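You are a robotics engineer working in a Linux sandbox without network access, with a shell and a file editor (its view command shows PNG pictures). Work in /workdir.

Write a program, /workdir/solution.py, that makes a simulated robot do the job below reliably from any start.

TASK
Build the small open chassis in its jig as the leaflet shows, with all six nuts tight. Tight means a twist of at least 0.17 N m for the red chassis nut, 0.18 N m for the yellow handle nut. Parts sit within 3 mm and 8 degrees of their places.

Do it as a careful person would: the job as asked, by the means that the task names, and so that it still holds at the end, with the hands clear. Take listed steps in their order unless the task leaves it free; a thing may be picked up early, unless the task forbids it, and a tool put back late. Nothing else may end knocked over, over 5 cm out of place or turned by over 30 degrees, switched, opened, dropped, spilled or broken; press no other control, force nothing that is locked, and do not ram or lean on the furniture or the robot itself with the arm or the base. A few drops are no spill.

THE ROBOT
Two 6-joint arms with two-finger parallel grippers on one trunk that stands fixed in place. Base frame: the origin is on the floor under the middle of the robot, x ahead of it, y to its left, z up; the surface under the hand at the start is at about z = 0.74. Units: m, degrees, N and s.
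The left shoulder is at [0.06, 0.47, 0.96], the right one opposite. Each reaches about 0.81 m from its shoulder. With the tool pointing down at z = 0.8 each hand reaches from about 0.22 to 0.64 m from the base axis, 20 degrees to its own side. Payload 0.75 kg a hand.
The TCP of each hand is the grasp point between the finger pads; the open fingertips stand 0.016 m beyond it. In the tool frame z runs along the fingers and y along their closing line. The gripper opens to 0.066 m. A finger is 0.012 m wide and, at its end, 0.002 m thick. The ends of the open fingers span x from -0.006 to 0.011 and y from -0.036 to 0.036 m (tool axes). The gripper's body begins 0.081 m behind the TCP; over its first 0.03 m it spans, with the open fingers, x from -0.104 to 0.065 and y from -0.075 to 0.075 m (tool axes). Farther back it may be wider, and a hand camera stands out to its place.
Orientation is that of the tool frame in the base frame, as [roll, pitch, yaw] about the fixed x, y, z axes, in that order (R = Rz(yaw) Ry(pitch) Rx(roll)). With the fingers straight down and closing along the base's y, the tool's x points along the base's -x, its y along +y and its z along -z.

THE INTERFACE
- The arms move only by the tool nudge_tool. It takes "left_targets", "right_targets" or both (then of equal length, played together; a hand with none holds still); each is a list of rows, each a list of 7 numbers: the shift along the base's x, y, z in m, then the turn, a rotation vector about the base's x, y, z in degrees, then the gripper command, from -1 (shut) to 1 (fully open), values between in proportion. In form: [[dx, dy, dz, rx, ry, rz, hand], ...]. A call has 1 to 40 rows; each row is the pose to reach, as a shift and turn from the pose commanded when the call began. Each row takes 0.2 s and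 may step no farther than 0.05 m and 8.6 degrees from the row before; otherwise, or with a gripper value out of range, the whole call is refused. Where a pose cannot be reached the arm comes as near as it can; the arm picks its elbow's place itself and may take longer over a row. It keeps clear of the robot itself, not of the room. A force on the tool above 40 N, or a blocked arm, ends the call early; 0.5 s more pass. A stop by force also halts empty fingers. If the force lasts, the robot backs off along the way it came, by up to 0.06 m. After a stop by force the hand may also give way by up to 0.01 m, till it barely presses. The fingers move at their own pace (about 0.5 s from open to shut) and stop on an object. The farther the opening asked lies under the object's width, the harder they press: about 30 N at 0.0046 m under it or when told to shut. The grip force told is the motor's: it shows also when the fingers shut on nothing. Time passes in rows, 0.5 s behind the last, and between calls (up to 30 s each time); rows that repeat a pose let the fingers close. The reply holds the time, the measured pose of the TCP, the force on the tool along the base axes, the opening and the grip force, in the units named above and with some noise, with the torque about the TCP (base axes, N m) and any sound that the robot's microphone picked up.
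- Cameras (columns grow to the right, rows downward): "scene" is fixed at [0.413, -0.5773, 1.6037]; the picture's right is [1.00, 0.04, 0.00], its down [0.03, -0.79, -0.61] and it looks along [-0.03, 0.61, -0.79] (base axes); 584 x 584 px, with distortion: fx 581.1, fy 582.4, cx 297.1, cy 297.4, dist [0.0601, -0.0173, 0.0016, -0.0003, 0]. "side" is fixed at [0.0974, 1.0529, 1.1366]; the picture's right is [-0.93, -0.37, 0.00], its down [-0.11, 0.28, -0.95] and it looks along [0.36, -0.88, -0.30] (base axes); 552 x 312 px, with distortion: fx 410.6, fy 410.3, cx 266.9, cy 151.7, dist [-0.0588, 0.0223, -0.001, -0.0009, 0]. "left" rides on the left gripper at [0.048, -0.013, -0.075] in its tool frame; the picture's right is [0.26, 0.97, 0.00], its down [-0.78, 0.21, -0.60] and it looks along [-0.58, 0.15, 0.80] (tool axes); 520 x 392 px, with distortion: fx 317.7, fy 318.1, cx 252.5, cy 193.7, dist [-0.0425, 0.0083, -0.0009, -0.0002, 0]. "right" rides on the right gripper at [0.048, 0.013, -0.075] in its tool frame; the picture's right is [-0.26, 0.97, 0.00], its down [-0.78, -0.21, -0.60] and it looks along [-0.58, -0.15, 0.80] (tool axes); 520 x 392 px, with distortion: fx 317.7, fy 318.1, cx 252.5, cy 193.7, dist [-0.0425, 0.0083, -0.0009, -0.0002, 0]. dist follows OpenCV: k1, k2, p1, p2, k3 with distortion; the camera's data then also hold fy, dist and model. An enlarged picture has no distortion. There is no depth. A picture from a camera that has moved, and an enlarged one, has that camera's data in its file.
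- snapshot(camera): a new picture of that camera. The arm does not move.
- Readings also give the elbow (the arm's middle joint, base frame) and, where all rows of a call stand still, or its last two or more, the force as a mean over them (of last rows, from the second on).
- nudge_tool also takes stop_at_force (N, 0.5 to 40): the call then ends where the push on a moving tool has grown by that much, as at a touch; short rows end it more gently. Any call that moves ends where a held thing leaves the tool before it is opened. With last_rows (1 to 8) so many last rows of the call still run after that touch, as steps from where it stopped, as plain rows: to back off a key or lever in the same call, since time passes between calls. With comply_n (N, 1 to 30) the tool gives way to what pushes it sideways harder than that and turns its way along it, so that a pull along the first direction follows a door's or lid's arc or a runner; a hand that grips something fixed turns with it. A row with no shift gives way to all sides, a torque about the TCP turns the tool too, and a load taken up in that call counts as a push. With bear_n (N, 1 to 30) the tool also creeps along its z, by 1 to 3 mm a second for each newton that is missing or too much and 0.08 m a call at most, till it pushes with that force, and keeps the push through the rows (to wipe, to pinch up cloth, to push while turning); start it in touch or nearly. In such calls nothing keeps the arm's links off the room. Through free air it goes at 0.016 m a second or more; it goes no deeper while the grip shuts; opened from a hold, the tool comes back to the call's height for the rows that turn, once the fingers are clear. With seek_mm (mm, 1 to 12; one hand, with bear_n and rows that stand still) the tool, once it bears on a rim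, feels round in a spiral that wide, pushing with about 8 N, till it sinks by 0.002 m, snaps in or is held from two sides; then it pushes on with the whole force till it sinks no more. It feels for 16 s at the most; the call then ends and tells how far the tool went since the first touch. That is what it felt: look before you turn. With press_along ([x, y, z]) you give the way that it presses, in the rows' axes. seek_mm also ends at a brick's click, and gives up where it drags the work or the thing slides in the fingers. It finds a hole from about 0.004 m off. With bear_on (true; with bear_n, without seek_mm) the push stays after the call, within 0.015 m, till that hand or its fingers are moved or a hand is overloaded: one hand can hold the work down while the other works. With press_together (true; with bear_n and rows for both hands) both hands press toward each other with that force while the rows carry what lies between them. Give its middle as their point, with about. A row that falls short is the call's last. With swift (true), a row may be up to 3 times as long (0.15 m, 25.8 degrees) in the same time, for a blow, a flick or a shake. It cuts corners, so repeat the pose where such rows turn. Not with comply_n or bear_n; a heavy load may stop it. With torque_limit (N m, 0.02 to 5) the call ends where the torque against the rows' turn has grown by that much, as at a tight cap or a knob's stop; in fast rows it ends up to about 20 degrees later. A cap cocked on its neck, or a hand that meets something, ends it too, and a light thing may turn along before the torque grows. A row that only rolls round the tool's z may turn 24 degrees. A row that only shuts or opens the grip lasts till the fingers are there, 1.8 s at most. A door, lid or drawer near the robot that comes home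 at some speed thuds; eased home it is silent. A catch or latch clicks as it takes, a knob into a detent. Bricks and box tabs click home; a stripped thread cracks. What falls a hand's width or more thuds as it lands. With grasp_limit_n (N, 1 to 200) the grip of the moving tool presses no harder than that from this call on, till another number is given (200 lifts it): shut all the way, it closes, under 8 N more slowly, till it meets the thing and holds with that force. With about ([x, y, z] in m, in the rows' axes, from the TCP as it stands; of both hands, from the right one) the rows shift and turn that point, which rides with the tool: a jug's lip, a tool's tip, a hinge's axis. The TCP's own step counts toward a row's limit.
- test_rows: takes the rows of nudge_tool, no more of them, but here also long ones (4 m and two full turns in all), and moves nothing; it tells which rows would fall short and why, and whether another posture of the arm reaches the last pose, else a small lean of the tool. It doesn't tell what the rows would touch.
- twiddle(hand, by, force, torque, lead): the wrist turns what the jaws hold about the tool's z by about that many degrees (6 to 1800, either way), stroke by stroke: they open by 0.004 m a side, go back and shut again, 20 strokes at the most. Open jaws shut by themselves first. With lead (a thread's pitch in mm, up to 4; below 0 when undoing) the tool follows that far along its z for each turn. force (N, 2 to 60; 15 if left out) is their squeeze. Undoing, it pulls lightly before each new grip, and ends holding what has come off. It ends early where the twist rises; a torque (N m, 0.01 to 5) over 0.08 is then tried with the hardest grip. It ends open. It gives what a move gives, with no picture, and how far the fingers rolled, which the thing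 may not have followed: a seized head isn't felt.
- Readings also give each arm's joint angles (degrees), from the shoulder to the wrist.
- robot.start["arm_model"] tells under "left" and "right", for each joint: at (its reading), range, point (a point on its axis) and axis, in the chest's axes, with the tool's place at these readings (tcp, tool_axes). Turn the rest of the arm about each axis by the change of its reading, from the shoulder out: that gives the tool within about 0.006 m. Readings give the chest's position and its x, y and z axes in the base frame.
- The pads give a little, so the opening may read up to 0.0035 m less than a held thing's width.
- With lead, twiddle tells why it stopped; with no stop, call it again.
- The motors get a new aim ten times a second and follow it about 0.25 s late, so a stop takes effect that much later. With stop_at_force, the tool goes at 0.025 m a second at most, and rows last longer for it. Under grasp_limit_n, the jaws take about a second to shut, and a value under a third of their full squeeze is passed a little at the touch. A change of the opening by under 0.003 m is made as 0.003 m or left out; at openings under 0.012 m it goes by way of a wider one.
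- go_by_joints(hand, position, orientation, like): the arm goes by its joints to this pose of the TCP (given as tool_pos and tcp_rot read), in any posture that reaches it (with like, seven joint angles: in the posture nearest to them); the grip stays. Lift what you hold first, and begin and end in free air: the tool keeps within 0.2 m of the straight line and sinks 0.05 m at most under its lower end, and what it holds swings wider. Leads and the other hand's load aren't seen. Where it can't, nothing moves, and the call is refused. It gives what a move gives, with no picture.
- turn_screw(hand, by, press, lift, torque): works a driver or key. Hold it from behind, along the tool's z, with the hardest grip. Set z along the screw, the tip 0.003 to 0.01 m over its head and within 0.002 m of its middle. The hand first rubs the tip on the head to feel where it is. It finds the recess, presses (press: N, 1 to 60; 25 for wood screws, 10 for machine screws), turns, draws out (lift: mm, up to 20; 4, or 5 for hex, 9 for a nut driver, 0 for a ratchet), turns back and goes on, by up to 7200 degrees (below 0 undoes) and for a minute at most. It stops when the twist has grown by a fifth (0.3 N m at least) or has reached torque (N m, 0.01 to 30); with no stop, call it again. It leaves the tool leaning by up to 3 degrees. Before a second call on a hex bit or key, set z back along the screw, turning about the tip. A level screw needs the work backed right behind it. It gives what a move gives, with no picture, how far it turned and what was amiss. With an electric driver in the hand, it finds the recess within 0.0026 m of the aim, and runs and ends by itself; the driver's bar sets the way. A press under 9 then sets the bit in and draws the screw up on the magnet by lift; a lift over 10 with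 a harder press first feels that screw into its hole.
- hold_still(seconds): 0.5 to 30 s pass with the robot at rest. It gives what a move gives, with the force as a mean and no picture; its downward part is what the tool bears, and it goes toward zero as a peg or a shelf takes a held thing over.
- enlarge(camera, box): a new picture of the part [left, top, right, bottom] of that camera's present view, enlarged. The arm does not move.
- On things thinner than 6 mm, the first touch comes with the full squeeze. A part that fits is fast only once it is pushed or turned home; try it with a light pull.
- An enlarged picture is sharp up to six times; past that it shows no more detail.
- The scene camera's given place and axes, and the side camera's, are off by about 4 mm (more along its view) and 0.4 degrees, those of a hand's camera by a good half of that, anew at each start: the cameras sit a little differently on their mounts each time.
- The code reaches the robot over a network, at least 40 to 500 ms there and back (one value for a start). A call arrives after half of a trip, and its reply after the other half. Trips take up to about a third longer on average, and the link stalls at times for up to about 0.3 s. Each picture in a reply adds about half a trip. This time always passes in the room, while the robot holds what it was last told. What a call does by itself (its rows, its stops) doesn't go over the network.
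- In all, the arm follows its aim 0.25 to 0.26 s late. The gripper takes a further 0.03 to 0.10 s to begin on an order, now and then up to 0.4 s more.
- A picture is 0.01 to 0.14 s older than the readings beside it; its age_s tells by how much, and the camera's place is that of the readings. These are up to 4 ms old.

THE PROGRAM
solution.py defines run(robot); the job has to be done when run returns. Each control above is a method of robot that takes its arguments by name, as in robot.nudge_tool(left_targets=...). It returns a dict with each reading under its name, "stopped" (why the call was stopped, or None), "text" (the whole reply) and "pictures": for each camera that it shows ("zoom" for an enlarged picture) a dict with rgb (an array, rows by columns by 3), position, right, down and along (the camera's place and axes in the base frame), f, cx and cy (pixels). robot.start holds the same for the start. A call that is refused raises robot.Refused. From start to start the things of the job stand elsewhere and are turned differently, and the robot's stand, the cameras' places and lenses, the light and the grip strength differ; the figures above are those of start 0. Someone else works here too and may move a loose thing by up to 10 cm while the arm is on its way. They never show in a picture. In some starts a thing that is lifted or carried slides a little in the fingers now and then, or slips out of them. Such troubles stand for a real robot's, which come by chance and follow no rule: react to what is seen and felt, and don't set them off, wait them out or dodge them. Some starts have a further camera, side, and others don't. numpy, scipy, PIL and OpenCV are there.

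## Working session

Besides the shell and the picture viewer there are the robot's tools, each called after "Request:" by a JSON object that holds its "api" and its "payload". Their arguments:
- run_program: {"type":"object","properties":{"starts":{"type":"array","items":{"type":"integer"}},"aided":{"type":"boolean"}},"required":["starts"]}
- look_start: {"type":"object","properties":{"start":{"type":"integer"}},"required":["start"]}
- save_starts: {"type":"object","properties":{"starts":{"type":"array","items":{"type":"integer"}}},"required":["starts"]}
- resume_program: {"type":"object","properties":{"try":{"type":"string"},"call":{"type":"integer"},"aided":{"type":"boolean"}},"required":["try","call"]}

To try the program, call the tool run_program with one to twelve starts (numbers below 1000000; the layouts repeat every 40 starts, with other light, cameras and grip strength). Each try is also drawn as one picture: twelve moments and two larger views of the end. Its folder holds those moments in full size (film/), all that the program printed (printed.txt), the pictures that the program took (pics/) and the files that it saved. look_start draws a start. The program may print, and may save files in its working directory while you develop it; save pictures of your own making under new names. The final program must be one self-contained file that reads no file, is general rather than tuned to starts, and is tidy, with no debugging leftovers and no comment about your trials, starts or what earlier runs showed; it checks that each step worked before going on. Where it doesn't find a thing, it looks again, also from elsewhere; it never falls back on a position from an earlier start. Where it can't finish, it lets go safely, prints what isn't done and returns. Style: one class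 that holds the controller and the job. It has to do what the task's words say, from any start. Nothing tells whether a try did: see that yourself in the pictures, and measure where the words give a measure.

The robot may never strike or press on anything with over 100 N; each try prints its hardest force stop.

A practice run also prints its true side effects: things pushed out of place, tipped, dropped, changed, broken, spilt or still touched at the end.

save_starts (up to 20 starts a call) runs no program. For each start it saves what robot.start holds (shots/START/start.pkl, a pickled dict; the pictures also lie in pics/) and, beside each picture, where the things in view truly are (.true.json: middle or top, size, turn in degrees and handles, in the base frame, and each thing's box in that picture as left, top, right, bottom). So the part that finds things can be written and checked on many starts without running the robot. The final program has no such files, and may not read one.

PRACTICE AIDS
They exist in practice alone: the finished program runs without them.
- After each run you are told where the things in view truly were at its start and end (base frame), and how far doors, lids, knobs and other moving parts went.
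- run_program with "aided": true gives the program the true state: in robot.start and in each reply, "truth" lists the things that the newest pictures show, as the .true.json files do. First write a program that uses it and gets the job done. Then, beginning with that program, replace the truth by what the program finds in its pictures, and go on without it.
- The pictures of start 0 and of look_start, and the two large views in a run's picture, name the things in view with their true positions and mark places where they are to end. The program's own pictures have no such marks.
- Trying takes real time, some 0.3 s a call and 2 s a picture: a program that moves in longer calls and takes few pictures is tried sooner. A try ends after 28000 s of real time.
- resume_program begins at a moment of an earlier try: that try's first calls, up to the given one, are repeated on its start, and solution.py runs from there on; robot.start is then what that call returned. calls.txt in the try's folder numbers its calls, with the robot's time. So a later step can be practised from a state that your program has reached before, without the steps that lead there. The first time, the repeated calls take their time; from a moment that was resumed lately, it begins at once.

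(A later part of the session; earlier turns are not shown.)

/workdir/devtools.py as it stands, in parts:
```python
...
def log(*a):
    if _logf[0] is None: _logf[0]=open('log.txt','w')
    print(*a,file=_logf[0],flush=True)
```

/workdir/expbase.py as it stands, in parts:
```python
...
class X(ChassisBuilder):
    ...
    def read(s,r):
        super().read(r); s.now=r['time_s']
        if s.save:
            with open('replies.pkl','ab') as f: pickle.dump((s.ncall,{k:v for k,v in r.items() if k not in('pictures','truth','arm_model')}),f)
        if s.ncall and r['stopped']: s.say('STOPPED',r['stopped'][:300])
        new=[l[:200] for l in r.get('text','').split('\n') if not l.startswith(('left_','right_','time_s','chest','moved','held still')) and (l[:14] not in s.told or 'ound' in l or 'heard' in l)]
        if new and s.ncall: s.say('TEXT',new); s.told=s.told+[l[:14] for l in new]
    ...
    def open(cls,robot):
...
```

Request:
{"api": "run_program", "payload": {"starts": [0,1,2,4,5,7,9,12,13,15,17,19]}}

```text
start 0: the program ran to its end; ended at 2230 s after 1248 calls; force stops 0; side effects: fr carrier0 is still touched; picture: runs/026_start0/film.png
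truly, at the start (base frame, m): chassis foot middle [0.298, 0.329, 0.773], turned -86.0 degrees; chassis foot middle [0.303, 0.027, 0.773], turned 134.0 degrees; chassis foot middle [0.352, 0.258, 0.773], turned -58.0 degrees; chassis foot middle [0.533, -0.024, 0.773], turned -162.0 degrees; long black rail middle [0.429, 0.329, 0.755], turned 1.0 degrees; black cross rail middle [0.496, 0.438, 0.791], turned 13.0 degrees; silver upright middle [0.319, 0.455, 0.77], turned -45.0 degrees; blue board carrier middle [0.495, -0.078, 0.748], turned 0.0 degrees; long black rail middle [0.461, 0.377, 0.755], turned 2.0 degrees; black cross rail middle [0.55, 0.542, 0.791], turned -21.0 degrees; silver upright middle [0.625, 0.405, 0.77], turned 64.0 degrees; blue board carrier middle [0.561, -0.189, 0.748], turned -16.0 degrees; orange carrying handle middle [0.379, -0.033, 0.758], turned 5.0 degrees; red chassis nut middle [0.315, -0.109, 0.747], turned -87.0 degrees; red chassis nut middle [0.641, -0.127, 0.747], turned 156.0 degrees; red chassis nut middle [0.386, -0.107, 0.747], turned 89.0 degrees
truly, at the end (base frame, m): chassis foot middle [0.54, 0.24, 0.781], turned -92.0 degrees; chassis foot middle [0.54, 0.06, 0.781], turned 178.0 degrees; chassis foot middle [0.42, 0.06, 0.781], turned 0.0 degrees; chassis foot middle [0.42, 0.24, 0.781], turned -92.0 degrees; long black rail middle [0.42, 0.15, 0.778], turned -90.0 degrees; black cross rail middle [0.48, 0.06, 0.834], turned 0.0 degrees; silver upright middle [0.319, 0.455, 0.77], turned -45.0 degrees; blue board carrier middle [0.496, -0.078, 0.873], turned 0.0 degrees; long black rail middle [0.54, 0.149, 0.778], turned -90.0 degrees; black cross rail middle [0.479, 0.241, 0.834], turned 0.0 degrees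; silver upright middle [0.625, 0.405, 0.77], turned 64.0 degrees; blue board carrier middle [0.481, 0.115, 0.791], turned 180.0 degrees; orange carrying handle middle [0.379, -0.033, 0.758], turned 5.0 degrees; red chassis nut middle [0.54, 0.24, 0.81], turned 43.0 degrees; red chassis nut middle [0.42, 0.24, 0.81], turned 179.0 degrees; red chassis nut middle [0.54, 0.06, 0.81], turned 66.0 degrees
444 711s the fingers did not close on the red nut
1237 2202s the board carrier cannot be put down anywhere
1240 2210s the board carrier cannot be put down anywhere
1242 2216s the board carrier cannot be put down anywhere
1244 2220s the board carrier cannot be put down anywhere
1246 2225s the board carrier cannot be put down anywhere
1248 2230s the board carrier cannot be put down anywhere
stopped early
end 1248 2230.3 13 4

start 1: the program ran to its end; ended at 3063 s after 1914 calls; force stops 0; side effects: none; picture: runs/026_start1/film.png
truly, at the start (base frame, m): chassis foot middle [0.307, 0.385, 0.773], turned -105.0 degrees; chassis foot middle [0.318, -0.036, 0.773], turned 148.0 degrees; chassis foot middle [0.315, 0.193, 0.773], turned 136.0 degrees; chassis foot middle [0.372, 0.023, 0.773], turned -156.0 degrees; long black rail middle [0.434, 0.33, 0.755], turned -171.0 degrees; black cross rail middle [0.49, 0.46, 0.791], turned -2.0 degrees; silver upright middle [0.566, 0.591, 0.77], turned 69.0 degrees; blue board carrier middle [0.491, -0.119, 0.748], turned -2.0 degrees; long black rail middle [0.457, 0.393, 0.755], turned -174.0 degrees; black cross rail middle [0.599, 0.526, 0.791], turned 8.0 degrees; silver upright middle [0.384, 0.469, 0.77], turned -13.0 degrees; blue board carrier middle [0.366, -0.147, 0.748], turned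 97.0 degrees; orange carrying handle middle [0.461, -0.031, 0.758], turned 6.0 degrees; red chassis nut middle [0.477, -0.257, 0.747], turned 15.0 degrees; red chassis nut middle [0.302, -0.222, 0.747], turned -143.0 degrees; red chassis nut middle [0.318, -0.154, 0.747], turned 100.0 degrees
truly, at the end (base frame, m): chassis foot middle [0.54, 0.24, 0.781], turned -92.0 degrees; chassis foot middle [0.54, 0.06, 0.781], turned 90.0 degrees; chassis foot middle [0.42, 0.06, 0.781], turned 89.0 degrees; chassis foot middle [0.42, 0.24, 0.781], turned 179.0 degrees; long black rail middle [0.42, 0.15, 0.778], turned 90.0 degrees; black cross rail middle [0.48, 0.239, 0.834], turned 0.0 degrees; silver upright middle [0.48, 0.06, 0.833], turned 89.0 degrees; blue board carrier middle [0.48, 0.184, 0.791], turned 179.0 degrees; long black rail middle [0.54, 0.149, 0.778], turned 91.0 degrees; black cross rail middle [0.479, 0.06, 0.834], turned -1.0 degrees; silver upright middle [0.48, 0.239, 0.833], turned 0.0 degrees; blue board carrier middle [0.481, 0.114, 0.791], turned 179.0 degrees; orange carrying handle middle [0.481, 0.149, 0.881], turned -90.0 degrees; red chassis nut middle [0.42, 0.06, 0.81], turned 17.0 degrees; red chassis nut middle [0.54, 0.24, 0.81], turned -125.0 degrees; red chassis nut middle [0.54, 0.06, 0.81], turned -21.0 degrees
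685 1123s the red nut has not stayed in its place
1507 2327s stopped in row 5 (left hand): the held thing left the tool; the commanded pose is now the measured one
The chassis is built and its six nuts are tight.
end 1914 3063.0 19 6

start 2: the program ran to its end; ended at 1227 s after 893 calls; force stops 0; side effects: none; picture: runs/026_start2/film.png
truly, at the start (base frame, m): chassis foot middle [0.298, 0.116, 0.773], turned 171.0 degrees; chassis foot middle [0.306, 0.06, 0.773], turned -136.0 degrees; chassis foot middle [0.326, -0.166, 0.773], turned -121.0 degrees; chassis foot middle [0.417, -0.292, 0.773], turned 110.0 degrees; long black rail middle [0.435, 0.182, 0.755], turned 1.0 degrees; black cross rail middle [0.496, 0.301, 0.791], turned -4.0 degrees; silver upright middle [0.697, 0.244, 0.77], turned -151.0 degrees; blue board carrier middle [0.503, -0.221, 0.748], turned -7.0 degrees; long black rail middle [0.501, 0.237, 0.755], turned -8.0 degrees; black cross rail middle [0.523, 0.372, 0.791], turned -15.0 degrees; silver upright middle [0.408, 0.139, 0.77], turned -28.0 degrees; blue board carrier middle [0.537, -0.299, 0.748], turned 0.0 degrees; orange carrying handle middle [0.471, -0.154, 0.758], turned 1.0 degrees; red chassis nut middle [0.354, -0.284, 0.747], turned 84.0 degrees; red chassis nut middle [0.402, -0.401, 0.747], turned -35.0 degrees; red chassis nut middle [0.53, -0.341, 0.747], turned -8.0 degrees
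truly, at the end (base frame, m): chassis foot middle [0.42, 0.09, 0.781], turned 90.0 degrees; chassis foot middle [0.54, 0.089, 0.786], turned 169.0 degrees; chassis foot middle [0.54, -0.09, 0.781], turned -180.0 degrees; chassis foot middle [0.42, -0.09, 0.781], turned 180.0 degrees; long black rail middle [0.539, 0.0, 0.78], turned -90.0 degrees; black cross rail middle [0.478, 0.088, 0.837], turned -1.0 degrees; silver upright middle [0.697, 0.244, 0.77], turned -151.0 degrees; blue board carrier middle [0.503, -0.221, 0.748], turned -7.0 degrees; long black rail middle [0.421, 0.0, 0.778], turned 90.0 degrees; black cross rail middle [0.479, -0.09, 0.835], turned 180.0 degrees; silver upright middle [0.408, 0.139, 0.77], turned -28.0 degrees; blue board carrier middle [0.537, -0.299, 0.748], turned 0.0 degrees; orange carrying handle middle [0.471, -0.154, 0.758], turned 1.0 degrees; red chassis nut middle [0.354, -0.284, 0.747], turned 84.0 degrees; red chassis nut middle [0.538, 0.088, 0.817], turned -151.0 degrees; red chassis nut middle [0.53, -0.341, 0.747], turned -8.0 degrees
783 1040s the fingers have slipped off the red nut
823 1131s the left hand is held up on its way
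837 1151s the left hand is held up on its way
851 1170s the left hand is held up on its way
865 1188s the left hand is held up on its way
879 1208s the left hand is held up on its way
893 1227s the left hand is held up on its way
stopped early
end 893 1226.6 9 0

start 4: the program ran to its end; ended at 2940 s after 1875 calls; force stops 0; side effects: none; picture: runs/026_start4/film.png
truly, at the start (base frame, m): chassis foot middle [0.283, -0.075, 0.773], turned -156.0 degrees; chassis foot middle [0.246, 0.155, 0.773], turned 85.0 degrees; chassis foot middle [0.291, 0.074, 0.773], turned -92.0 degrees; chassis foot middle [0.316, -0.305, 0.773], turned 10.0 degrees; long black rail middle [0.393, 0.153, 0.755], turned 2.0 degrees; black cross rail middle [0.472, 0.259, 0.791], turned -4.0 degrees; silver upright middle [0.351, 0.428, 0.77], turned -157.0 degrees; blue board carrier middle [0.445, -0.236, 0.748], turned -1.0 degrees; long black rail middle [0.413, 0.206, 0.755], turned 0.0 degrees; black cross rail middle [0.476, 0.346, 0.791], turned 15.0 degrees; silver upright middle [0.342, 0.319, 0.77], turned 49.0 degrees; blue board carrier middle [0.424, -0.307, 0.748], turned -21.0 degrees; orange carrying handle middle [0.416, -0.186, 0.758], turned -3.0 degrees; red chassis nut middle [0.648, -0.336, 0.747], turned -38.0 degrees; red chassis nut middle [0.271, -0.382, 0.747], turned 14.0 degrees; red chassis nut middle [0.265, -0.222, 0.747], turned -153.0 degrees
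truly, at the end (base frame, m): chassis foot middle [0.37, -0.09, 0.781], turned -91.0 degrees; chassis foot middle [0.37, 0.09, 0.781], turned -2.0 degrees; chassis foot middle [0.49, 0.09, 0.781], turned -91.0 degrees; chassis foot middle [0.49, -0.09, 0.781], turned -2.0 degrees; long black rail middle [0.369, 0.001, 0.778], turned -90.0 degrees; black cross rail middle [0.43, -0.09, 0.834], turned -180.0 degrees; silver upright middle [0.431, 0.09, 0.833], turned 90.0 degrees; blue board carrier middle [0.43, -0.035, 0.791], turned 0.0 degrees; long black rail middle [0.49, 0.0, 0.778], turned -90.0 degrees; black cross rail middle [0.431, 0.09, 0.834], turned 0.0 degrees; silver upright middle [0.43, -0.09, 0.833], turned 90.0 degrees; blue board carrier middle [0.429, 0.034, 0.791], turned -1.0 degrees; orange carrying handle middle [0.43, -0.001, 0.881], turned 90.0 degrees; red chassis nut middle [0.37, 0.09, 0.81], turned -1.0 degrees; red chassis nut middle [0.37, -0.09, 0.81], turned 38.0 degrees; red chassis nut middle [0.49, -0.09, 0.81], turned -175.0 degrees
595 1010s the hand's camera does not see the red nut
1339 2166s the handle does not enter its place
1444 2276s the handle does not enter its place
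1492 2347s the handle does not go down onto its seat
The chassis is built and its six nuts are tight.
end 1875 2940.0 19 6

start 5: the program ran to its end; ended at 1857 s after 1070 calls; force stops 0; side effects: fr carrier0 is still touched; picture: runs/026_start5/film.png
truly, at the start (base frame, m): chassis foot middle [0.339, 0.255, 0.773], turned -128.0 degrees; chassis foot middle [0.303, 0.367, 0.773], turned 149.0 degrees; chassis foot middle [0.388, -0.235, 0.773], turned -70.0 degrees; chassis foot middle [0.363, 0.152, 0.773], turned 52.0 degrees; long black rail middle [0.463, 0.323, 0.755], turned 0.0 degrees; black cross rail middle [0.45, 0.453, 0.791], turned -5.0 degrees; silver upright middle [0.293, 0.449, 0.77], turned -67.0 degrees; blue board carrier middle [0.482, -0.106, 0.748], turned -5.0 degrees; long black rail middle [0.505, 0.392, 0.755], turned 1.0 degrees; black cross rail middle [0.47, 0.501, 0.791], turned -1.0 degrees; silver upright middle [0.485, 0.582, 0.77], turned 55.0 degrees; blue board carrier middle [0.666, -0.202, 0.748], turned 86.0 degrees; orange carrying handle middle [0.402, -0.038, 0.758], turned -17.0 degrees; red chassis nut middle [0.368, -0.131, 0.747], turned -22.0 degrees; red chassis nut middle [0.31, -0.158, 0.747], turned -123.0 degrees; red chassis nut middle [0.502, -0.255, 0.747], turned -176.0 degrees
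truly, at the end (base frame, m): chassis foot middle [0.42, 0.06, 0.781], turned 179.0 degrees; chassis foot middle [0.54, 0.24, 0.781], turned 178.0 degrees; chassis foot middle [0.42, 0.24, 0.781], turned -2.0 degrees; chassis foot middle [0.54, 0.06, 0.781], turned 90.0 degrees; long black rail middle [0.421, 0.15, 0.778], turned -90.0 degrees; black cross rail middle [0.48, 0.06, 0.834], turned 0.0 degrees; silver upright middle [0.293, 0.449, 0.77], turned -67.0 degrees; blue board carrier middle [0.48, -0.109, 0.871], turned -4.0 degrees; long black rail middle [0.54, 0.149, 0.778], turned -90.0 degrees; black cross rail middle [0.48, 0.24, 0.834], turned 0.0 degrees; silver upright middle [0.485, 0.582, 0.77], turned 55.0 degrees; blue board carrier middle [0.666, -0.202, 0.748], turned 86.0 degrees; orange carrying handle middle [0.402, -0.038, 0.758], turned -17.0 degrees; red chassis nut middle [0.54, 0.06, 0.81], turned -53.0 degrees; red chassis nut middle [0.54, 0.24, 0.81], turned -131.0 degrees; red chassis nut middle [0.42, 0.24, 0.81], turned -137.0 degrees
1057 1822s the board carrier cannot be put down anywhere
1060 1831s the board carrier cannot be put down anywhere
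1062 1836s the board carrier cannot be put down anywhere
1064 1842s the board carrier cannot be put down anywhere
1066 1847s the board carrier cannot be put down anywhere
1068 1852s the board carrier cannot be put down anywhere
1070 1857s the board carrier cannot be put down anywhere
stopped early
end 1070 1857.3 12 4

start 7: the program ran to its end; ended at 3377 s after 1690 calls; force stops 0; side effects: none; picture: runs/026_start7/film.png
truly, at the start (base frame, m): chassis foot middle [0.479, 0.255, 0.773], turned 34.0 degrees; chassis foot middle [0.311, 0.329, 0.773], turned -6.0 degrees; chassis foot middle [0.531, -0.331, 0.773], turned -115.0 degrees; chassis foot middle [0.316, -0.042, 0.773], turned 11.0 degrees; long black rail middle [0.374, 0.107, 0.755], turned 18.0 degrees; black cross rail middle [0.633, 0.24, 0.791], turned 7.0 degrees; silver upright middle [0.416, 0.303, 0.77], turned 53.0 degrees; blue board carrier middle [0.443, -0.27, 0.748], turned -8.0 degrees; long black rail middle [0.437, 0.176, 0.755], turned -1.0 degrees; black cross rail middle [0.62, 0.319, 0.791], turned -30.0 degrees; silver upright middle [0.345, 0.24, 0.77], turned 25.0 degrees; blue board carrier middle [0.504, -0.451, 0.748], turned -101.0 degrees; orange carrying handle middle [0.46, -0.222, 0.758], turned 0.0 degrees; red chassis nut middle [0.308, -0.122, 0.747], turned 15.0 degrees; red chassis nut middle [0.323, -0.304, 0.747], turned 49.0 degrees; red chassis nut middle [0.645, -0.343, 0.747], turned 92.0 degrees
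truly, at the end (base frame, m): chassis foot middle [0.54, 0.04, 0.781], turned -1.0 degrees; chassis foot middle [0.42, 0.04, 0.781], turned -91.0 degrees; chassis foot middle [0.42, -0.14, 0.781], turned -91.0 degrees; chassis foot middle [0.54, -0.14, 0.781], turned -90.0 degrees; long black rail middle [0.54, -0.05, 0.778], turned 90.0 degrees; black cross rail middle [0.48, -0.14, 0.834], turned -180.0 degrees; silver upright middle [0.481, 0.04, 0.833], turned 0.0 degrees; blue board carrier middle [0.48, -0.014, 0.791], turned 0.0 degrees; long black rail middle [0.42, -0.05, 0.778], turned -90.0 degrees; black cross rail middle [0.48, 0.041, 0.834], turned 0.0 degrees; silver upright middle [0.48, -0.139, 0.833], turned 1.0 degrees; blue board carrier middle [0.48, -0.084, 0.791], turned 180.0 degrees; orange carrying handle middle [0.481, -0.049, 0.881], turned 90.0 degrees; red chassis nut middle [0.54, 0.04, 0.81], turned 4.0 degrees; red chassis nut middle [0.42, -0.14, 0.81], turned 32.0 degrees; red chassis nut middle [0.42, 0.04, 0.81], turned 126.0 degrees
The chassis is built and its six nuts are tight.
end 1690 3377.2 19 6

start 9: the program ran to its end; ended at 2714 s after 1645 calls; force stops 0; side effects: none; picture: runs/026_start9/film.png
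truly, at the start (base frame, m): chassis foot middle [0.468, -0.226, 0.773], turned -128.0 degrees; chassis foot middle [0.345, 0.106, 0.773], turned 36.0 degrees; chassis foot middle [0.439, -0.17, 0.773], turned -19.0 degrees; chassis foot middle [0.395, -0.268, 0.773], turned -12.0 degrees; long black rail middle [0.468, 0.219, 0.755], turned 12.0 degrees; black cross rail middle [0.553, 0.342, 0.791], turned -7.0 degrees; silver upright middle [0.303, 0.165, 0.77], turned -31.0 degrees; blue board carrier middle [0.633, -0.38, 0.748], turned 177.0 degrees; long black rail middle [0.44, 0.288, 0.755], turned 1.0 degrees; black cross rail middle [0.566, 0.415, 0.791], turned -23.0 degrees; silver upright middle [0.342, 0.448, 0.77], turned 30.0 degrees; blue board carrier middle [0.573, -0.231, 0.748], turned -129.0 degrees; orange carrying handle middle [0.443, -0.109, 0.758], turned 2.0 degrees; red chassis nut middle [0.359, -0.413, 0.747], turned 84.0 degrees; red chassis nut middle [0.501, -0.352, 0.747], turned 14.0 degrees; red chassis nut middle [0.35, -0.233, 0.747], turned 159.0 degrees
truly, at the end (base frame, m): chassis foot middle [0.42, -0.04, 0.781], turned -91.0 degrees; chassis foot middle [0.54, 0.14, 0.781], turned 88.0 degrees; chassis foot middle [0.54, -0.04, 0.781], turned -2.0 degrees; chassis foot middle [0.42, 0.14, 0.781], turned 88.0 degrees; long black rail middle [0.54, 0.05, 0.778], turned -90.0 degrees; black cross rail middle [0.48, 0.14, 0.834], turned 0.0 degrees; silver upright middle [0.481, -0.04, 0.833], turned -90.0 degrees; blue board carrier middle [0.48, 0.016, 0.791], turned -180.0 degrees; long black rail middle [0.42, 0.05, 0.778], turned -90.0 degrees; black cross rail middle [0.48, -0.04, 0.834], turned 0.0 degrees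; silver upright middle [0.481, 0.139, 0.833], turned 0.0 degrees; blue board carrier middle [0.48, 0.085, 0.791], turned 0.0 degrees; orange carrying handle middle [0.481, 0.05, 0.881], turned 90.0 degrees; red chassis nut middle [0.42, 0.14, 0.81], turned -163.0 degrees; red chassis nut middle [0.54, -0.04, 0.81], turned 61.0 degrees; red chassis nut middle [0.54, 0.14, 0.81], turned -178.0 degrees
1088 1770s the hand's camera does not see the board carrier
The chassis is built and its six nuts are tight.
end 1645 2713.9 19 6

start 12: the program ran to its end; ended at 1143 s after 858 calls; force stops 6, the hardest at 66 N; side effects: fr nut2 is still touched; picture: runs/026_start12/film.png
truly, at the start (base frame, m): chassis foot middle [0.347, 0.054, 0.773], turned 24.0 degrees; chassis foot middle [0.494, -0.126, 0.773], turned 40.0 degrees; chassis foot middle [0.344, -0.201, 0.773], turned -118.0 degrees; chassis foot middle [0.346, -0.063, 0.773], turned 67.0 degrees; long black rail middle [0.512, 0.262, 0.755], turned -5.0 degrees; black cross rail middle [0.477, 0.395, 0.791], turned -10.0 degrees; silver upright middle [0.361, 0.525, 0.77], turned -91.0 degrees; blue board carrier middle [0.687, -0.205, 0.748], turned 81.0 degrees; long black rail middle [0.473, 0.326, 0.755], turned -8.0 degrees; black cross rail middle [0.517, 0.472, 0.791], turned -11.0 degrees; silver upright middle [0.641, 0.36, 0.77], turned 40.0 degrees; blue board carrier middle [0.509, -0.24, 0.748], turned -93.0 degrees; orange carrying handle middle [0.509, -0.076, 0.758], turned -3.0 degrees; red chassis nut middle [0.414, -0.241, 0.747], turned 92.0 degrees; red chassis nut middle [0.491, -0.391, 0.747], turned 153.0 degrees; red chassis nut middle [0.45,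 -0.183, 0.747], turned 137.0 degrees
truly, at the end (base frame, m): chassis foot middle [0.47, 0.01, 0.781], turned 0.0 degrees; chassis foot middle [0.47, 0.19, 0.781], turned 90.0 degrees; chassis foot middle [0.59, 0.19, 0.781], turned -90.0 degrees; chassis foot middle [0.59, 0.01, 0.781], turned 90.0 degrees; long black rail middle [0.59, 0.101, 0.778], turned -90.0 degrees; black cross rail middle [0.53, 0.19, 0.834], turned 0.0 degrees; silver upright middle [0.361, 0.525, 0.77], turned -91.0 degrees; blue board carrier middle [0.687, -0.205, 0.748], turned 81.0 degrees; long black rail middle [0.47, 0.101, 0.778], turned -90.0 degrees; black cross rail middle [0.53, 0.01, 0.834], turned 0.0 degrees; silver upright middle [0.641, 0.36, 0.77], turned 40.0 degrees; blue board carrier middle [0.509, -0.24, 0.748], turned -93.0 degrees; orange carrying handle middle [0.483, -0.129, 0.749], turned 14.0 degrees; red chassis nut middle [0.414, -0.241, 0.747], turned 92.0 degrees; red chassis nut middle [0.491, -0.391, 0.747], turned 153.0 degrees; red chassis nut middle [0.321, -0.2, 0.75], turned -161.0 degrees
828 1072s row 7 steps farther than a row can; nothing moved
833 1085s stopped in row 25 (right hand): the force on the tool passed its limit at 64 N (the readings are from after the stop); the commanded pose is now the m
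838 1096s stopped in row 11 (right hand): the force on the tool passed its limit at 59 N (the readings are from after the stop); the commanded pose is now the m
843 1108s stopped in row 11 (right hand): the force on the tool passed its limit at 49 N (the readings are from after the stop); the commanded pose is now the m
848 1120s stopped in row 11 (right hand): the force on the tool passed its limit at 57 N (the readings are from after the stop); the commanded pose is now the m
853 1132s stopped in row 11 (right hand): the force on the tool passed its limit at 49 N (the readings are from after the stop); the commanded pose is now the m
858 1143s stopped in row 11 (right hand): the force on the tool passed its limit at 66 N (the readings are from after the stop); the commanded pose is now the m
stopped early
end 858 1143.1 8 0

start 13: the program ran to its end; ended at 3351 s after 2242 calls; force stops 0; side effects: none; picture: runs/026_start13/film.png
truly, at the start (base frame, m): chassis foot middle [0.34, 0.294, 0.773], turned 135.0 degrees; chassis foot middle [0.353, 0.358, 0.773], turned 144.0 degrees; chassis foot middle [0.365, 0.237, 0.773], turned -1.0 degrees; chassis foot middle [0.377, 0.113, 0.773], turned -42.0 degrees; long black rail middle [0.482, 0.162, 0.755], turned 4.0 degrees; black cross rail middle [0.463, 0.294, 0.791], turned 2.0 degrees; silver upright middle [0.661, 0.336, 0.77], turned 62.0 degrees; blue board carrier middle [0.5, -0.254, 0.748], turned 151.0 degrees; long black rail middle [0.509, 0.228, 0.755], turned 2.0 degrees; black cross rail middle [0.507, 0.356, 0.791], turned 6.0 degrees; silver upright middle [0.4, 0.38, 0.77], turned 49.0 degrees; blue board carrier middle [0.429, -0.441, 0.748], turned 18.0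 degrees; orange carrying handle middle [0.488, -0.161, 0.758], turned -7.0 degrees; red chassis nut middle [0.591, -0.45, 0.747], turned -154.0 degrees; red chassis nut middle [0.463, -0.335, 0.747], turned 137.0 degrees; red chassis nut middle [0.403, -0.326, 0.747], turned -150.0 degrees
truly, at the end (base frame, m): chassis foot middle [0.59, -0.09, 0.781], turned 90.0 degrees; chassis foot middle [0.47, -0.09, 0.781], turned 178.0 degrees; chassis foot middle [0.47, 0.09, 0.781], turned -2.0 degrees; chassis foot middle [0.59, 0.09, 0.781], turned 0.0 degrees; long black rail middle [0.59, -0.001, 0.778], turned -89.0 degrees; black cross rail middle [0.531, 0.09, 0.834], turned 0.0 degrees; silver upright middle [0.531, 0.089, 0.833], turned 90.0 degrees; blue board carrier middle [0.53, 0.036, 0.791], turned 179.0 degrees; long black rail middle [0.471, 0.0, 0.778], turned 90.0 degrees; black cross rail middle [0.531, -0.09, 0.834], turned 180.0 degrees; silver upright middle [0.531, -0.09, 0.833], turned 0.0 degrees; blue board carrier middle [0.531, -0.034, 0.791], turned -1.0 degrees; orange carrying handle middle [0.531, 0.0, 0.881], turned 90.0 degrees; red chassis nut middle [0.59, -0.09, 0.81], turned -105.0 degrees; red chassis nut middle [0.47, 0.09, 0.81], turned -164.0 degrees; red chassis nut middle [0.59, 0.09, 0.81], turned -129.0 degrees
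257 379s the foot does not enter its place
389 535s the hand's camera does not see the long rail
The chassis is built and its six nuts are tight.
end 2242 3351.0 19 6

start 15: the program ran to its end; ended at 5757 s after 2478 calls; force stops 0; side effects: none; picture: runs/026_start15/film.png
truly, at the start (base frame, m): chassis foot middle [0.463, 0.292, 0.773], turned -126.0 degrees; chassis foot middle [0.345, 0.159, 0.773], turned -157.0 degrees; chassis foot middle [0.412, 0.272, 0.773], turned -64.0 degrees; chassis foot middle [0.623, -0.245, 0.773], turned 2.0 degrees; long black rail middle [0.527, 0.167, 0.755], turned 4.0 degrees; black cross rail middle [0.565, 0.299, 0.791], turned -3.0 degrees; silver upright middle [0.514, 0.405, 0.77], turned 39.0 degrees; blue board carrier middle [0.669, -0.405, 0.748], turned 45.0 degrees; long black rail middle [0.517, 0.218, 0.755], turned 5.0 degrees; black cross rail middle [0.564, 0.339, 0.791], turned -2.0 degrees; silver upright middle [0.341, -0.084, 0.77], turned -5.0 degrees; blue board carrier middle [0.449, -0.286, 0.748], turned -72.0 degrees; orange carrying handle middle [0.461, -0.149, 0.758], turned -17.0 degrees; red chassis nut middle [0.574, -0.408, 0.747], turned -118.0 degrees; red chassis nut middle [0.33, -0.324, 0.747], turned -85.0 degrees; red chassis nut middle [0.37, -0.394, 0.747], turned -142.0 degrees
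truly, at the end (base frame, m): chassis foot middle [0.47, -0.09, 0.781], turned -88.0 degrees; chassis foot middle [0.469, 0.09, 0.782], turned -180.0 degrees; chassis foot middle [0.589, 0.09, 0.786], turned -166.0 degrees; chassis foot middle [0.59, -0.09, 0.781], turned 0.0 degrees; long black rail middle [0.589, 0.001, 0.78], turned -90.0 degrees; black cross rail middle [0.529, -0.09, 0.835], turned 180.0 degrees; silver upright middle [0.514, 0.405, 0.77], turned 39.0 degrees; blue board carrier middle [0.669, -0.405, 0.748], turned 45.0 degrees; long black rail middle [0.47, 0.0, 0.778], turned -89.0 degrees; black cross rail middle [0.527, 0.089, 0.837], turned -1.0 degrees; silver upright middle [0.341, -0.084, 0.77], turned -5.0 degrees; blue board carrier middle [0.449, -0.286, 0.748], turned -72.0 degrees; orange carrying handle middle [0.461, -0.149, 0.758], turned -17.0 degrees; red chassis nut middle [0.574, -0.408, 0.747], turned -118.0 degrees; red chassis nut middle [0.33, -0.324, 0.747], turned -85.0 degrees; red chassis nut middle [0.588, 0.089, 0.815], turned 145.0 degrees
678 1144s the red nut has not come tight
1024 2074s the fingers have slipped off the red nut
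1111 2294s the fingers have slipped off the red nut
1563 3541s the red nut does not run down
2014 4724s the red nut does not run down
2331 5481s the red nut does not run down
2478 5757s the red nut does not run down
stopped early
end 2478 5756.6 9 0

start 17: the program ran to its end; ended at 3687 s after 2345 calls; force stops 0; side effects: none; picture: runs/026_start17/film.png
truly, at the start (base frame, m): chassis foot middle [0.404, 0.142, 0.773], turned -51.0 degrees; chassis foot middle [0.344, 0.141, 0.773], turned 159.0 degrees; chassis foot middle [0.402, 0.026, 0.773], turned 146.0 degrees; chassis foot middle [0.619, -0.05, 0.773], turned 177.0 degrees; long black rail middle [0.509, 0.337, 0.755], turned -2.0 degrees; black cross rail middle [0.651, 0.452, 0.791], turned -5.0 degrees; silver upright middle [0.436, 0.458, 0.77], turned 142.0 degrees; blue board carrier middle [0.524, -0.102, 0.748], turned 2.0 degrees; long black rail middle [0.552, 0.393, 0.755], turned -3.0 degrees; black cross rail middle [0.63, 0.538, 0.791], turned 4.0 degrees; silver upright middle [0.36, 0.237, 0.77], turned -48.0 degrees; blue board carrier middle [0.485, -0.301, 0.748], turned 135.0 degrees; orange carrying handle middle [0.443, -0.042, 0.758], turned -177.0 degrees; red chassis nut middle [0.379, -0.28, 0.747], turned 99.0 degrees; red chassis nut middle [0.455, -0.183, 0.747], turned -82.0 degrees; red chassis nut middle [0.644, -0.149, 0.747], turned -144.0 degrees
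truly, at the end (base frame, m): chassis foot middle [0.47, 0.06, 0.781], turned -2.0 degrees; chassis foot middle [0.59, 0.24, 0.781], turned 178.0 degrees; chassis foot middle [0.59, 0.06, 0.781], turned 180.0 degrees; chassis foot middle [0.47, 0.24, 0.781], turned -91.0 degrees; long black rail middle [0.47, 0.149, 0.778], turned -90.0 degrees; black cross rail middle [0.53, 0.239, 0.834], turned 0.0 degrees; silver upright middle [0.53, 0.06, 0.833], turned 180.0 degrees; blue board carrier middle [0.53, 0.114, 0.791], turned -180.0 degrees; long black rail middle [0.589, 0.149, 0.778], turned -90.0 degrees; black cross rail middle [0.53, 0.06, 0.834], turned 0.0 degrees; silver upright middle [0.53, 0.24, 0.833], turned 0.0 degrees; blue board carrier middle [0.53, 0.184, 0.791], turned 0.0 degrees; orange carrying handle middle [0.53, 0.15, 0.881], turned 90.0 degrees; red chassis nut middle [0.59, 0.24, 0.81], turned 121.0 degrees; red chassis nut middle [0.59, 0.06, 0.81], turned -87.0 degrees; red chassis nut middle [0.47, 0.24, 0.81], turned -116.0 degrees
1602 2611s the yellow nut does not enter its place
1756 2774s the yellow nut does not enter its place
1888 2911s the yellow nut does not enter its place
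2048 3088s the yellow nut does not enter its place
The chassis is built and its six nuts are tight.
end 2345 3686.9 19 6

start 19: the program ran to its end; ended at 3681 s after 2251 calls; force stops 0; side effects: none; picture: runs/026_start19/film.png
truly, at the start (base frame, m): chassis foot middle [0.398, 0.115, 0.773], turned -169.0 degrees; chassis foot middle [0.396, -0.02, 0.773], turned 19.0 degrees; chassis foot middle [0.338, 0.183, 0.773], turned -166.0 degrees; chassis foot middle [0.406, 0.046, 0.773], turned -72.0 degrees; long black rail middle [0.448, 0.251, 0.755], turned -8.0 degrees; black cross rail middle [0.607, 0.321, 0.791], turned -9.0 degrees; silver upright middle [0.567, 0.533, 0.77], turned -64.0 degrees; blue board carrier middle [0.732, -0.294, 0.748], turned -88.0 degrees; long black rail middle [0.432, 0.44, 0.755], turned 179.0 degrees; black cross rail middle [0.602, 0.372, 0.791], turned 2.0 degrees; silver upright middle [0.711, 0.38, 0.77], turned -50.0 degrees; blue board carrier middle [0.496, -0.381, 0.748], turned 118.0 degrees; orange carrying handle middle [0.477, -0.122, 0.758], turned 8.0 degrees; red chassis nut middle [0.377, -0.355, 0.747], turned -148.0 degrees; red chassis nut middle [0.524, -0.211, 0.747], turned -130.0 degrees; red chassis nut middle [0.526, -0.277, 0.747], turned 178.0 degrees
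truly, at the end (base frame, m): chassis foot middle [0.47, -0.04, 0.781], turned 178.0 degrees; chassis foot middle [0.59, 0.14, 0.781], turned 89.0 degrees; chassis foot middle [0.47, 0.14, 0.781], turned -92.0 degrees; chassis foot middle [0.59, -0.04, 0.781], turned -90.0 degrees; long black rail middle [0.59, 0.05, 0.778], turned -90.0 degrees; black cross rail middle [0.53, 0.14, 0.834], turned 0.0 degrees; silver upright middle [0.53, 0.14, 0.833], turned -90.0 degrees; blue board carrier middle [0.53, 0.085, 0.791], turned 1.0 degrees; long black rail middle [0.471, 0.049, 0.778], turned 90.0 degrees; black cross rail middle [0.531, -0.041, 0.834], turned -180.0 degrees; silver upright middle [0.531, -0.041, 0.833], turned -180.0 degrees; blue board carrier middle [0.531, 0.015, 0.791], turned -179.0 degrees; orange carrying handle middle [0.53, 0.049, 0.881], turned 90.0 degrees; red chassis nut middle [0.47, -0.04, 0.81], turned -138.0 degrees; red chassis nut middle [0.59, -0.04, 0.81], turned -148.0 degrees; red chassis nut middle [0.59, 0.14, 0.81], turned -162.0 degrees
271 395s the foot does not enter its place
2172 3529s the left arm finds no clear way
2198 3580s the left hand is held up on its way
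2212 3609s the left hand is held up on its way
2225 3633s the left hand is held up on its way
2238 3657s the left hand is held up on its way
2251 3681s the left hand is held up on its way
stopped early
end 2251 3681.3 19 5
```

View /workdir/runs/026_start7/film.png

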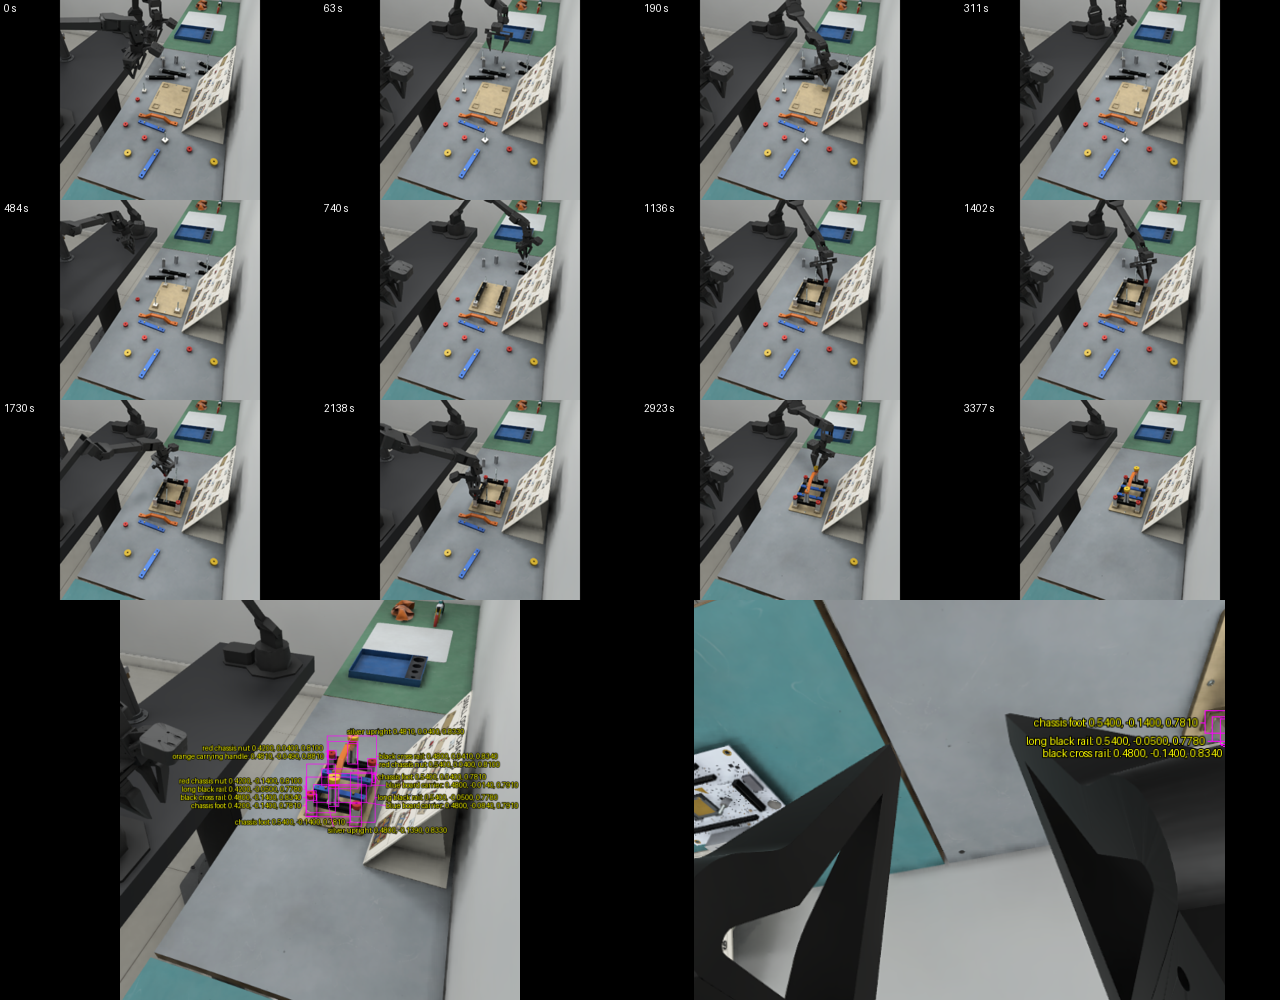

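```bash
cd /workdir; ls runs/026_start7 | grep -v "^fit\|^state" ; for s in 1 4 7 9 13 17 19; do echo == $s; grep -B2 "PULLED" runs/026_start$s/log.txt | grep -v "^--" | awk '/PULLED/{print prev " => " $4} {prev=$0}' | sed 's/  */ /g' | cut -c1-150; done
```

```text
calls.txt
film
film.png
log.txt
pics
printed.txt
replies.pkl
solution.py
== 1
 638 1061s felt 22.4/10 21.2/10 21.2/30 21.2/34 21.2/44 => True
 830 1338s felt 21.2/2 21.2/6 21.2/6 21.2/9 21.2/12 21.2/5 21.2/9 21.2/4 21.2/5 21.2/6 21.2/5 21.2/9 21.2/7 21.2/2 21.2/3 21.2/7 21.2/5 21.2/1 21.2/3 
1013 1626s felt 21.2/20 21.2/39 => True
1190 1902s felt 21.2/-2 21.2/8 21.2/2 21.2/4 21.2/0 21.2/16 21.2/2 21.2/-3 21.2/-4 21.2/0 21.2/5 21.2/0 21.2/10 21.2/-2 21.2/2 21.2/2 21.2/7 21.2/-3 2
1735 2778s felt 26.8/25 26.8/32 26.8/44 => True
1907 3049s felt 26.8/47 => True
== 4
 581 985s felt 21.5/2 21.5/4 21.5/12 21.5/3 21.5/9 21.5/3 21.5/3 21.5/5 21.5/4 21.5/3 21.5/3 21.5/-1 21.5/6 21.5/4 21.5/4 21.5/1 21.5/6 21.5/7 21.5/5 
 748 1273s felt 21.5/3 21.5/3 21.5/1 21.5/4 21.5/2 21.5/4 21.5/2 21.5/8 21.5/6 21.5/3 21.5/9 21.5/5 21.5/5 21.5/1 21.5/3 21.5/4 21.5/4 21.5/5 21.5/5 2
 897 1507s felt 22.1/5 22.1/11 22.1/9 22.1/6 22.1/12 22.1/10 22.1/7 22.1/10 21.5/0 21.5/10 21.5/0 21.5/1 21.5/-2 21.5/-1 21.5/5 21.5/-4 21.5/3 21.5/-1
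1028 1730s felt 21.5/1 21.5/7 21.5/8 21.5/1 21.5/5 21.5/11 21.5/6 21.5/1 21.5/11 21.5/0 21.5/7 21.5/3 21.5/6 21.5/3 21.5/6 21.5/6 21.5/5 21.5/2 21.5/8
1708 2666s felt 27.1/35 => True
1867 2922s felt 27.1/10 27.1/9 27.1/24 27.1/24 27.1/37 => True
== 7
 697 1418s felt 21.6/36 21.6/50 => True
 822 1662s felt 21.1/7 21.1/2 21.1/6 21.1/1 21.1/8 21.1/1 21.1/11 21.1/4 21.1/9 21.1/6 21.1/3 21.1/3 21.1/6 21.1/8 21.1/1 21.1/9 21.1/6 21.1/6 21.1/12
1005 1989s felt 21.3/6 21.3/2 21.3/4 21.3/7 21.3/6 21.3/3 21.3/8 21.3/9 21.3/8 21.3/7 21.3/2 21.3/5 21.3/9 21.3/5 21.3/0 21.3/7 21.3/5 21.3/4 21.3/7 2
1132 2236s felt 21.3/6 21.3/7 21.3/9 21.3/9 21.3/7 21.3/4 21.3/4 21.3/6 21.3/1 21.3/-1 21.3/4 21.3/3 21.3/-1 21.3/0 21.3/6 21.3/7 21.3/9 21.3/11 21.3/
1557 3108s felt 26.8/30 26.8/40 => True
1683 3360s felt 28.6/2 28.6/3 28.6/3 28.6/7 28.6/7 28.6/6 28.6/1 28.6/7 28.6/8 28.6/5 28.6/2 28.6/0 28.6/5 28.6/5 28.6/8 28.6/7 28.6/3 28.6/5 28.6/4 2
== 9
 627 1054s felt 21.6/27 21.6/41 21.6/43 22.2/37 => True
 790 1296s felt 21.6/4 21.6/5 21.6/8 21.6/3 21.6/7 21.6/4 21.6/8 21.6/3 21.6/6 21.6/5 21.6/4 21.6/4 21.6/6 21.6/4 21.6/3 21.6/10 21.6/5 21.6/6 21.6/6 
 930 1508s felt 21.8/33 => True
1073 1737s felt 21.6/9 21.6/-2 21.6/-1 21.6/7 21.6/-1 21.6/8 21.6/-2 21.6/12 21.6/9 21.6/-1 21.6/10 21.6/8 21.6/9 21.6/8 21.6/-3 21.6/0 21.6/2 21.6/11
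1474 2448s felt 27.0/17 27.0/20 27.0/29 27.0/35 27.0/43 => True
1637 2695s felt 29.0/6 29.0/5 29.0/7 29.0/7 29.0/4 29.0/2 29.0/4 29.0/6 29.0/4 29.0/9 29.0/5 29.0/5 29.0/4 29.0/2 29.0/8 29.0/5 29.0/10 29.0/7 29.0/8 
== 13
 847 1305s felt 21.3/43 21.3/55 => True
1046 1692s felt 21.6/51 22.4/48 => True
1182 1901s felt 21.3/4 21.3/7 21.3/3 21.3/5 21.3/0 21.3/6 21.3/5 21.3/0 21.3/5 21.3/11 21.3/2 21.3/1 21.3/2 21.3/6 21.3/4 21.3/1 21.3/7 21.3/7 21.3/3 
1315 2090s felt 21.3/3 21.3/5 21.3/3 21.3/1 21.3/7 21.3/8 21.3/8 21.3/3 21.3/7 21.3/-1 21.3/4 21.3/1 21.3/7 21.3/5 21.3/9 21.3/3 21.3/0 21.3/7 21.3/3 
2047 3014s felt 26.9/11 26.9/9 26.9/7 26.9/5 26.9/10 26.9/6 26.9/4 26.9/6 26.9/0 26.9/5 26.9/4 26.9/5 26.9/7 26.9/12 26.9/17 26.9/30 26.9/36 26.9/40 =
2235 3338s felt 26.9/31 26.9/44 => True
== 17
 727 1216s felt 21.5/41 21.5/56 21.5/64 => True
 859 1443s felt 21.5/3 21.5/3 21.5/1 21.5/1 21.5/5 21.5/5 21.5/4 21.5/2 21.5/8 21.5/6 21.5/7 21.5/5 21.5/8 21.5/4 21.5/6 21.5/4 21.5/6 21.5/1 21.5/2 2
1012 1704s felt 21.5/3 21.5/6 21.5/5 21.5/2 21.5/3 21.5/4 21.5/10 21.5/4 21.5/2 21.5/6 21.5/-1 21.5/8 21.5/3 21.5/2 21.5/8 21.5/7 21.5/6 21.5/6 21.5/7
1191 1998s felt 21.5/35 => True
2172 3395s felt 26.5/28 26.9/33 26.9/41 26.9/39 26.9/44 => True
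2338 3672s felt 26.9/4 26.9/4 26.9/2 26.9/5 26.9/3 26.9/4 26.9/6 26.9/8 26.9/6 26.9/1 26.9/1 26.9/1 26.9/7 26.5/2 26.5/2 26.9/8 26.9/6 26.9/6 26.5/4 2
== 19
 918 1414s felt 22.8/54 22.8/56 22.4/40 21.6/32 21.3/63 => True
1133 1888s felt 21.3/13 21.3/28 21.3/24 21.3/31 21.3/39 21.3/52 => True
1281 2204s felt 21.4/33 => True
1461 2473s felt 21.4/-2 21.4/-2 21.4/8 21.4/0 21.4/9 21.4/9 21.4/4 21.4/2 21.4/4 21.4/-1 21.4/11 21.4/7 21.4/4 21.4/8 21.4/7 21.4/7 21.4/0 21.4/9 21.4
2068 3388s felt 26.9/39 => True
```

```bash
cd /workdir && cat > pulls.py <<'EOF'
import sys,glob
for d in sorted(glob.glob(f'runs/{sys.argv[1]}_start*'),key=lambda d:int(d.split('start')[1])):
    L=open(d+'/log.txt').read().split('\n'); out=[]; lean=span=None; felt=[]
    for l in L:
        w=l.split()
        if len(w)<3: continue
        if w[2]=='STROKES': lean,span=w[5],w[7]; felt=[]
        elif w[2]=='measured': 
            if out and out[-1].endswith('h='): out[-1]+=w[6]
            felt=[]
        elif w[2]=='felt': felt.append(w[3:])
        elif w[2]=='PULLED':
            tw=[int(x.split('/')[1]) for x in felt[-1]]
            free=max([int(x.split('/')[1]) for f in felt[:-1] for x in f[:6]][:12] or [0])
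            out.append(f"  {w[0]} lean{lean} span{span} n{len(felt)} free{free} {' '.join(felt[-1][-6:])} {w[3]} h=")
    print(d.split('_')[1]); print('\n'.join(out))
EOF
python3 pulls.py 026
```

```text
start0
  643 lean30 span45 n5 free20 21.3/9 21.3/19 21.3/28 21.3/39 21.3/46 True h=0.3
  783 lean0 span315 n2 free7 21.3/6 21.3/8 21.3/16 21.3/23 21.3/28 21.3/40 True h=0.2
  928 lean0 span315 n2 free8 21.3/9 21.3/16 21.3/21 21.3/30 21.3/31 21.3/42 True h=0.4
  1092 lean0 span315 n2 free9 21.3/2 21.3/19 21.3/19 21.3/25 21.3/26 21.7/50 True h=0.2
start1
  638 lean30 span45 n2 free11 22.4/10 21.2/10 21.2/30 21.2/34 21.2/44 True h=0.3
  830 lean0 span315 n2 free6 21.2/9 21.2/8 21.2/15 21.2/11 21.2/19 21.2/36 True h=0.3
  1013 lean0 span315 n3 free10 21.2/20 21.2/39 True h=0.4
  1190 lean0 span315 n2 free13 21.2/16 21.2/12 21.2/11 21.2/26 21.2/19 21.2/42 True h=0.3
  1735 lean15 span135 n3 free16 26.8/25 26.8/32 26.8/44 True h=0.4
  1907 lean0 span315 n3 free11 26.8/47 True h=0.4
start2

start4
  581 lean0 span315 n2 free6 21.5/5 21.5/10 21.5/15 21.5/14 21.5/27 21.5/36 True h=0.6
  748 lean0 span315 n2 free2 21.5/9 21.5/8 21.5/15 21.5/29 21.5/29 21.5/44 True h=0.5
  897 lean0 span315 n2 free6 21.5/3 21.5/7 21.5/18 21.5/27 21.5/30 21.5/44 True h=0.3
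  1028 lean0 span315 n2 free7 21.5/12 21.5/8 21.5/17 21.5/18 21.5/27 21.5/36 True h=0.4
  1708 lean0 span315 n3 free7 27.1/35 True h=0.3
  1867 lean0 span315 n3 free13 27.1/10 27.1/9 27.1/24 27.1/24 27.1/37 True h=0.5
start5
  610 lean30 span45 n6 free21 21.5/25 21.5/30 21.5/43 True h=0.1
  752 lean0 span315 n2 free6 21.3/6 21.3/16 21.3/20 21.3/21 21.3/34 21.3/39 True h=0.1
  879 lean0 span315 n2 free6 21.3/7 21.3/9 21.3/12 21.3/23 21.3/34 21.5/39 True h=0.3
  1035 lean0 span315 n2 free8 21.3/6 21.3/22 21.3/15 21.3/34 21.3/32 21.3/45 True h=0.3
start7
  697 lean40 span45 n6 free24 21.6/36 21.6/50 True h=0.2
  822 lean0 span315 n2 free4 21.1/4 21.1/15 21.1/20 21.1/28 21.1/27 21.1/39 True h=0.8
  1005 lean0 span315 n2 free5 21.3/5 21.3/10 21.3/14 21.3/22 21.3/26 21.3/37 True h=0.6
  1132 lean0 span315 n2 free8 21.3/9 21.1/9 21.1/8 21.1/15 21.1/19 21.1/42 True h=0.2
  1557 lean20 span135 n4 free12 26.8/30 26.8/40 True h=0.3
  1683 lean0 span315 n2 free4 28.6/10 28.6/9 28.6/11 28.6/23 28.6/24 28.6/39 True h=0.8
start9
  627 lean35 span45 n7 free22 21.6/27 21.6/41 21.6/43 22.2/37 True h=0.2
  790 lean0 span315 n2 free4 21.6/9 21.6/13 21.6/17 21.6/26 21.6/31 21.6/34 True h=0.3
  930 lean0 span315 n3 free6 21.8/33 True h=0.3
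  1073 lean0 span315 n2 free5 21.6/12 21.6/17 21.6/20 21.6/23 21.6/31 21.6/38 True h=0.2
  1474 lean20 span135 n3 free15 27.0/17 27.0/20 27.0/29 27.0/35 27.0/43 True h=0.5
  1637 lean0 span315 n2 free5 29.0/18 29.0/28 29.0/29 28.5/16 27.4/6 27.0/35 True h=0.4
start12

start13
  847 lean50 span45 n7 free27 21.3/43 21.3/55 True h=0.3
  1046 lean40 span45 n6 free26 21.6/51 22.4/48 True h=0.5
  1182 lean0 span315 n2 free5 21.3/14 21.3/11 21.3/21 21.3/32 21.3/33 21.3/41 True h=0.6
  1315 lean0 span315 n2 free2 21.3/12 21.3/12 21.3/11 21.3/19 21.3/29 21.3/39 True h=0.5
  2047 lean20 span135 n3 free11 26.9/7 26.9/12 26.9/17 26.9/30 26.9/36 26.9/40 True h=0.3
  2235 lean20 span135 n2 free9 26.9/31 26.9/44 True h=0.6
start15
  673 lean60 span44 n7 free34 21.4/45 21.4/49 21.4/52 21.4/59 21.4/60 21.8/64 True h=5.3
start17
  727 lean50 span42 n7 free35 21.5/41 21.5/56 21.5/64 True h=0.1
  859 lean0 span315 n2 free4 21.5/5 21.5/11 21.5/19 21.5/20 21.5/32 21.5/39 True h=0.3
  1012 lean0 span315 n2 free7 21.5/11 21.5/11 21.5/22 21.5/30 21.5/34 21.5/43 True h=0.6
  1191 lean0 span315 n3 free6 21.5/35 True h=0.5
  2172 lean30 span90 n3 free15 26.5/28 26.9/33 26.9/41 26.9/39 26.9/44 True h=0.3
  2338 lean0 span315 n2 free5 26.5/10 26.5/10 26.5/17 26.5/26 26.5/32 26.5/44 True h=0.5
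start19
  918 lean55 span36 n9 free34 22.8/54 22.8/56 22.4/40 21.6/32 21.3/63 True h=0.2
  1133 lean35 span45 n4 free22 21.3/13 21.3/28 21.3/24 21.3/31 21.3/39 21.3/52 True h=0.4
  1281 lean10 span135 n3 free10 21.4/33 True h=0.4
  1461 lean0 span315 n2 free7 21.3/5 21.3/18 21.3/28 21.3/23 21.3/30 21.4/39 True h=0.3
  2068 lean30 span90 n4 free14 26.9/39 True h=0.5
```

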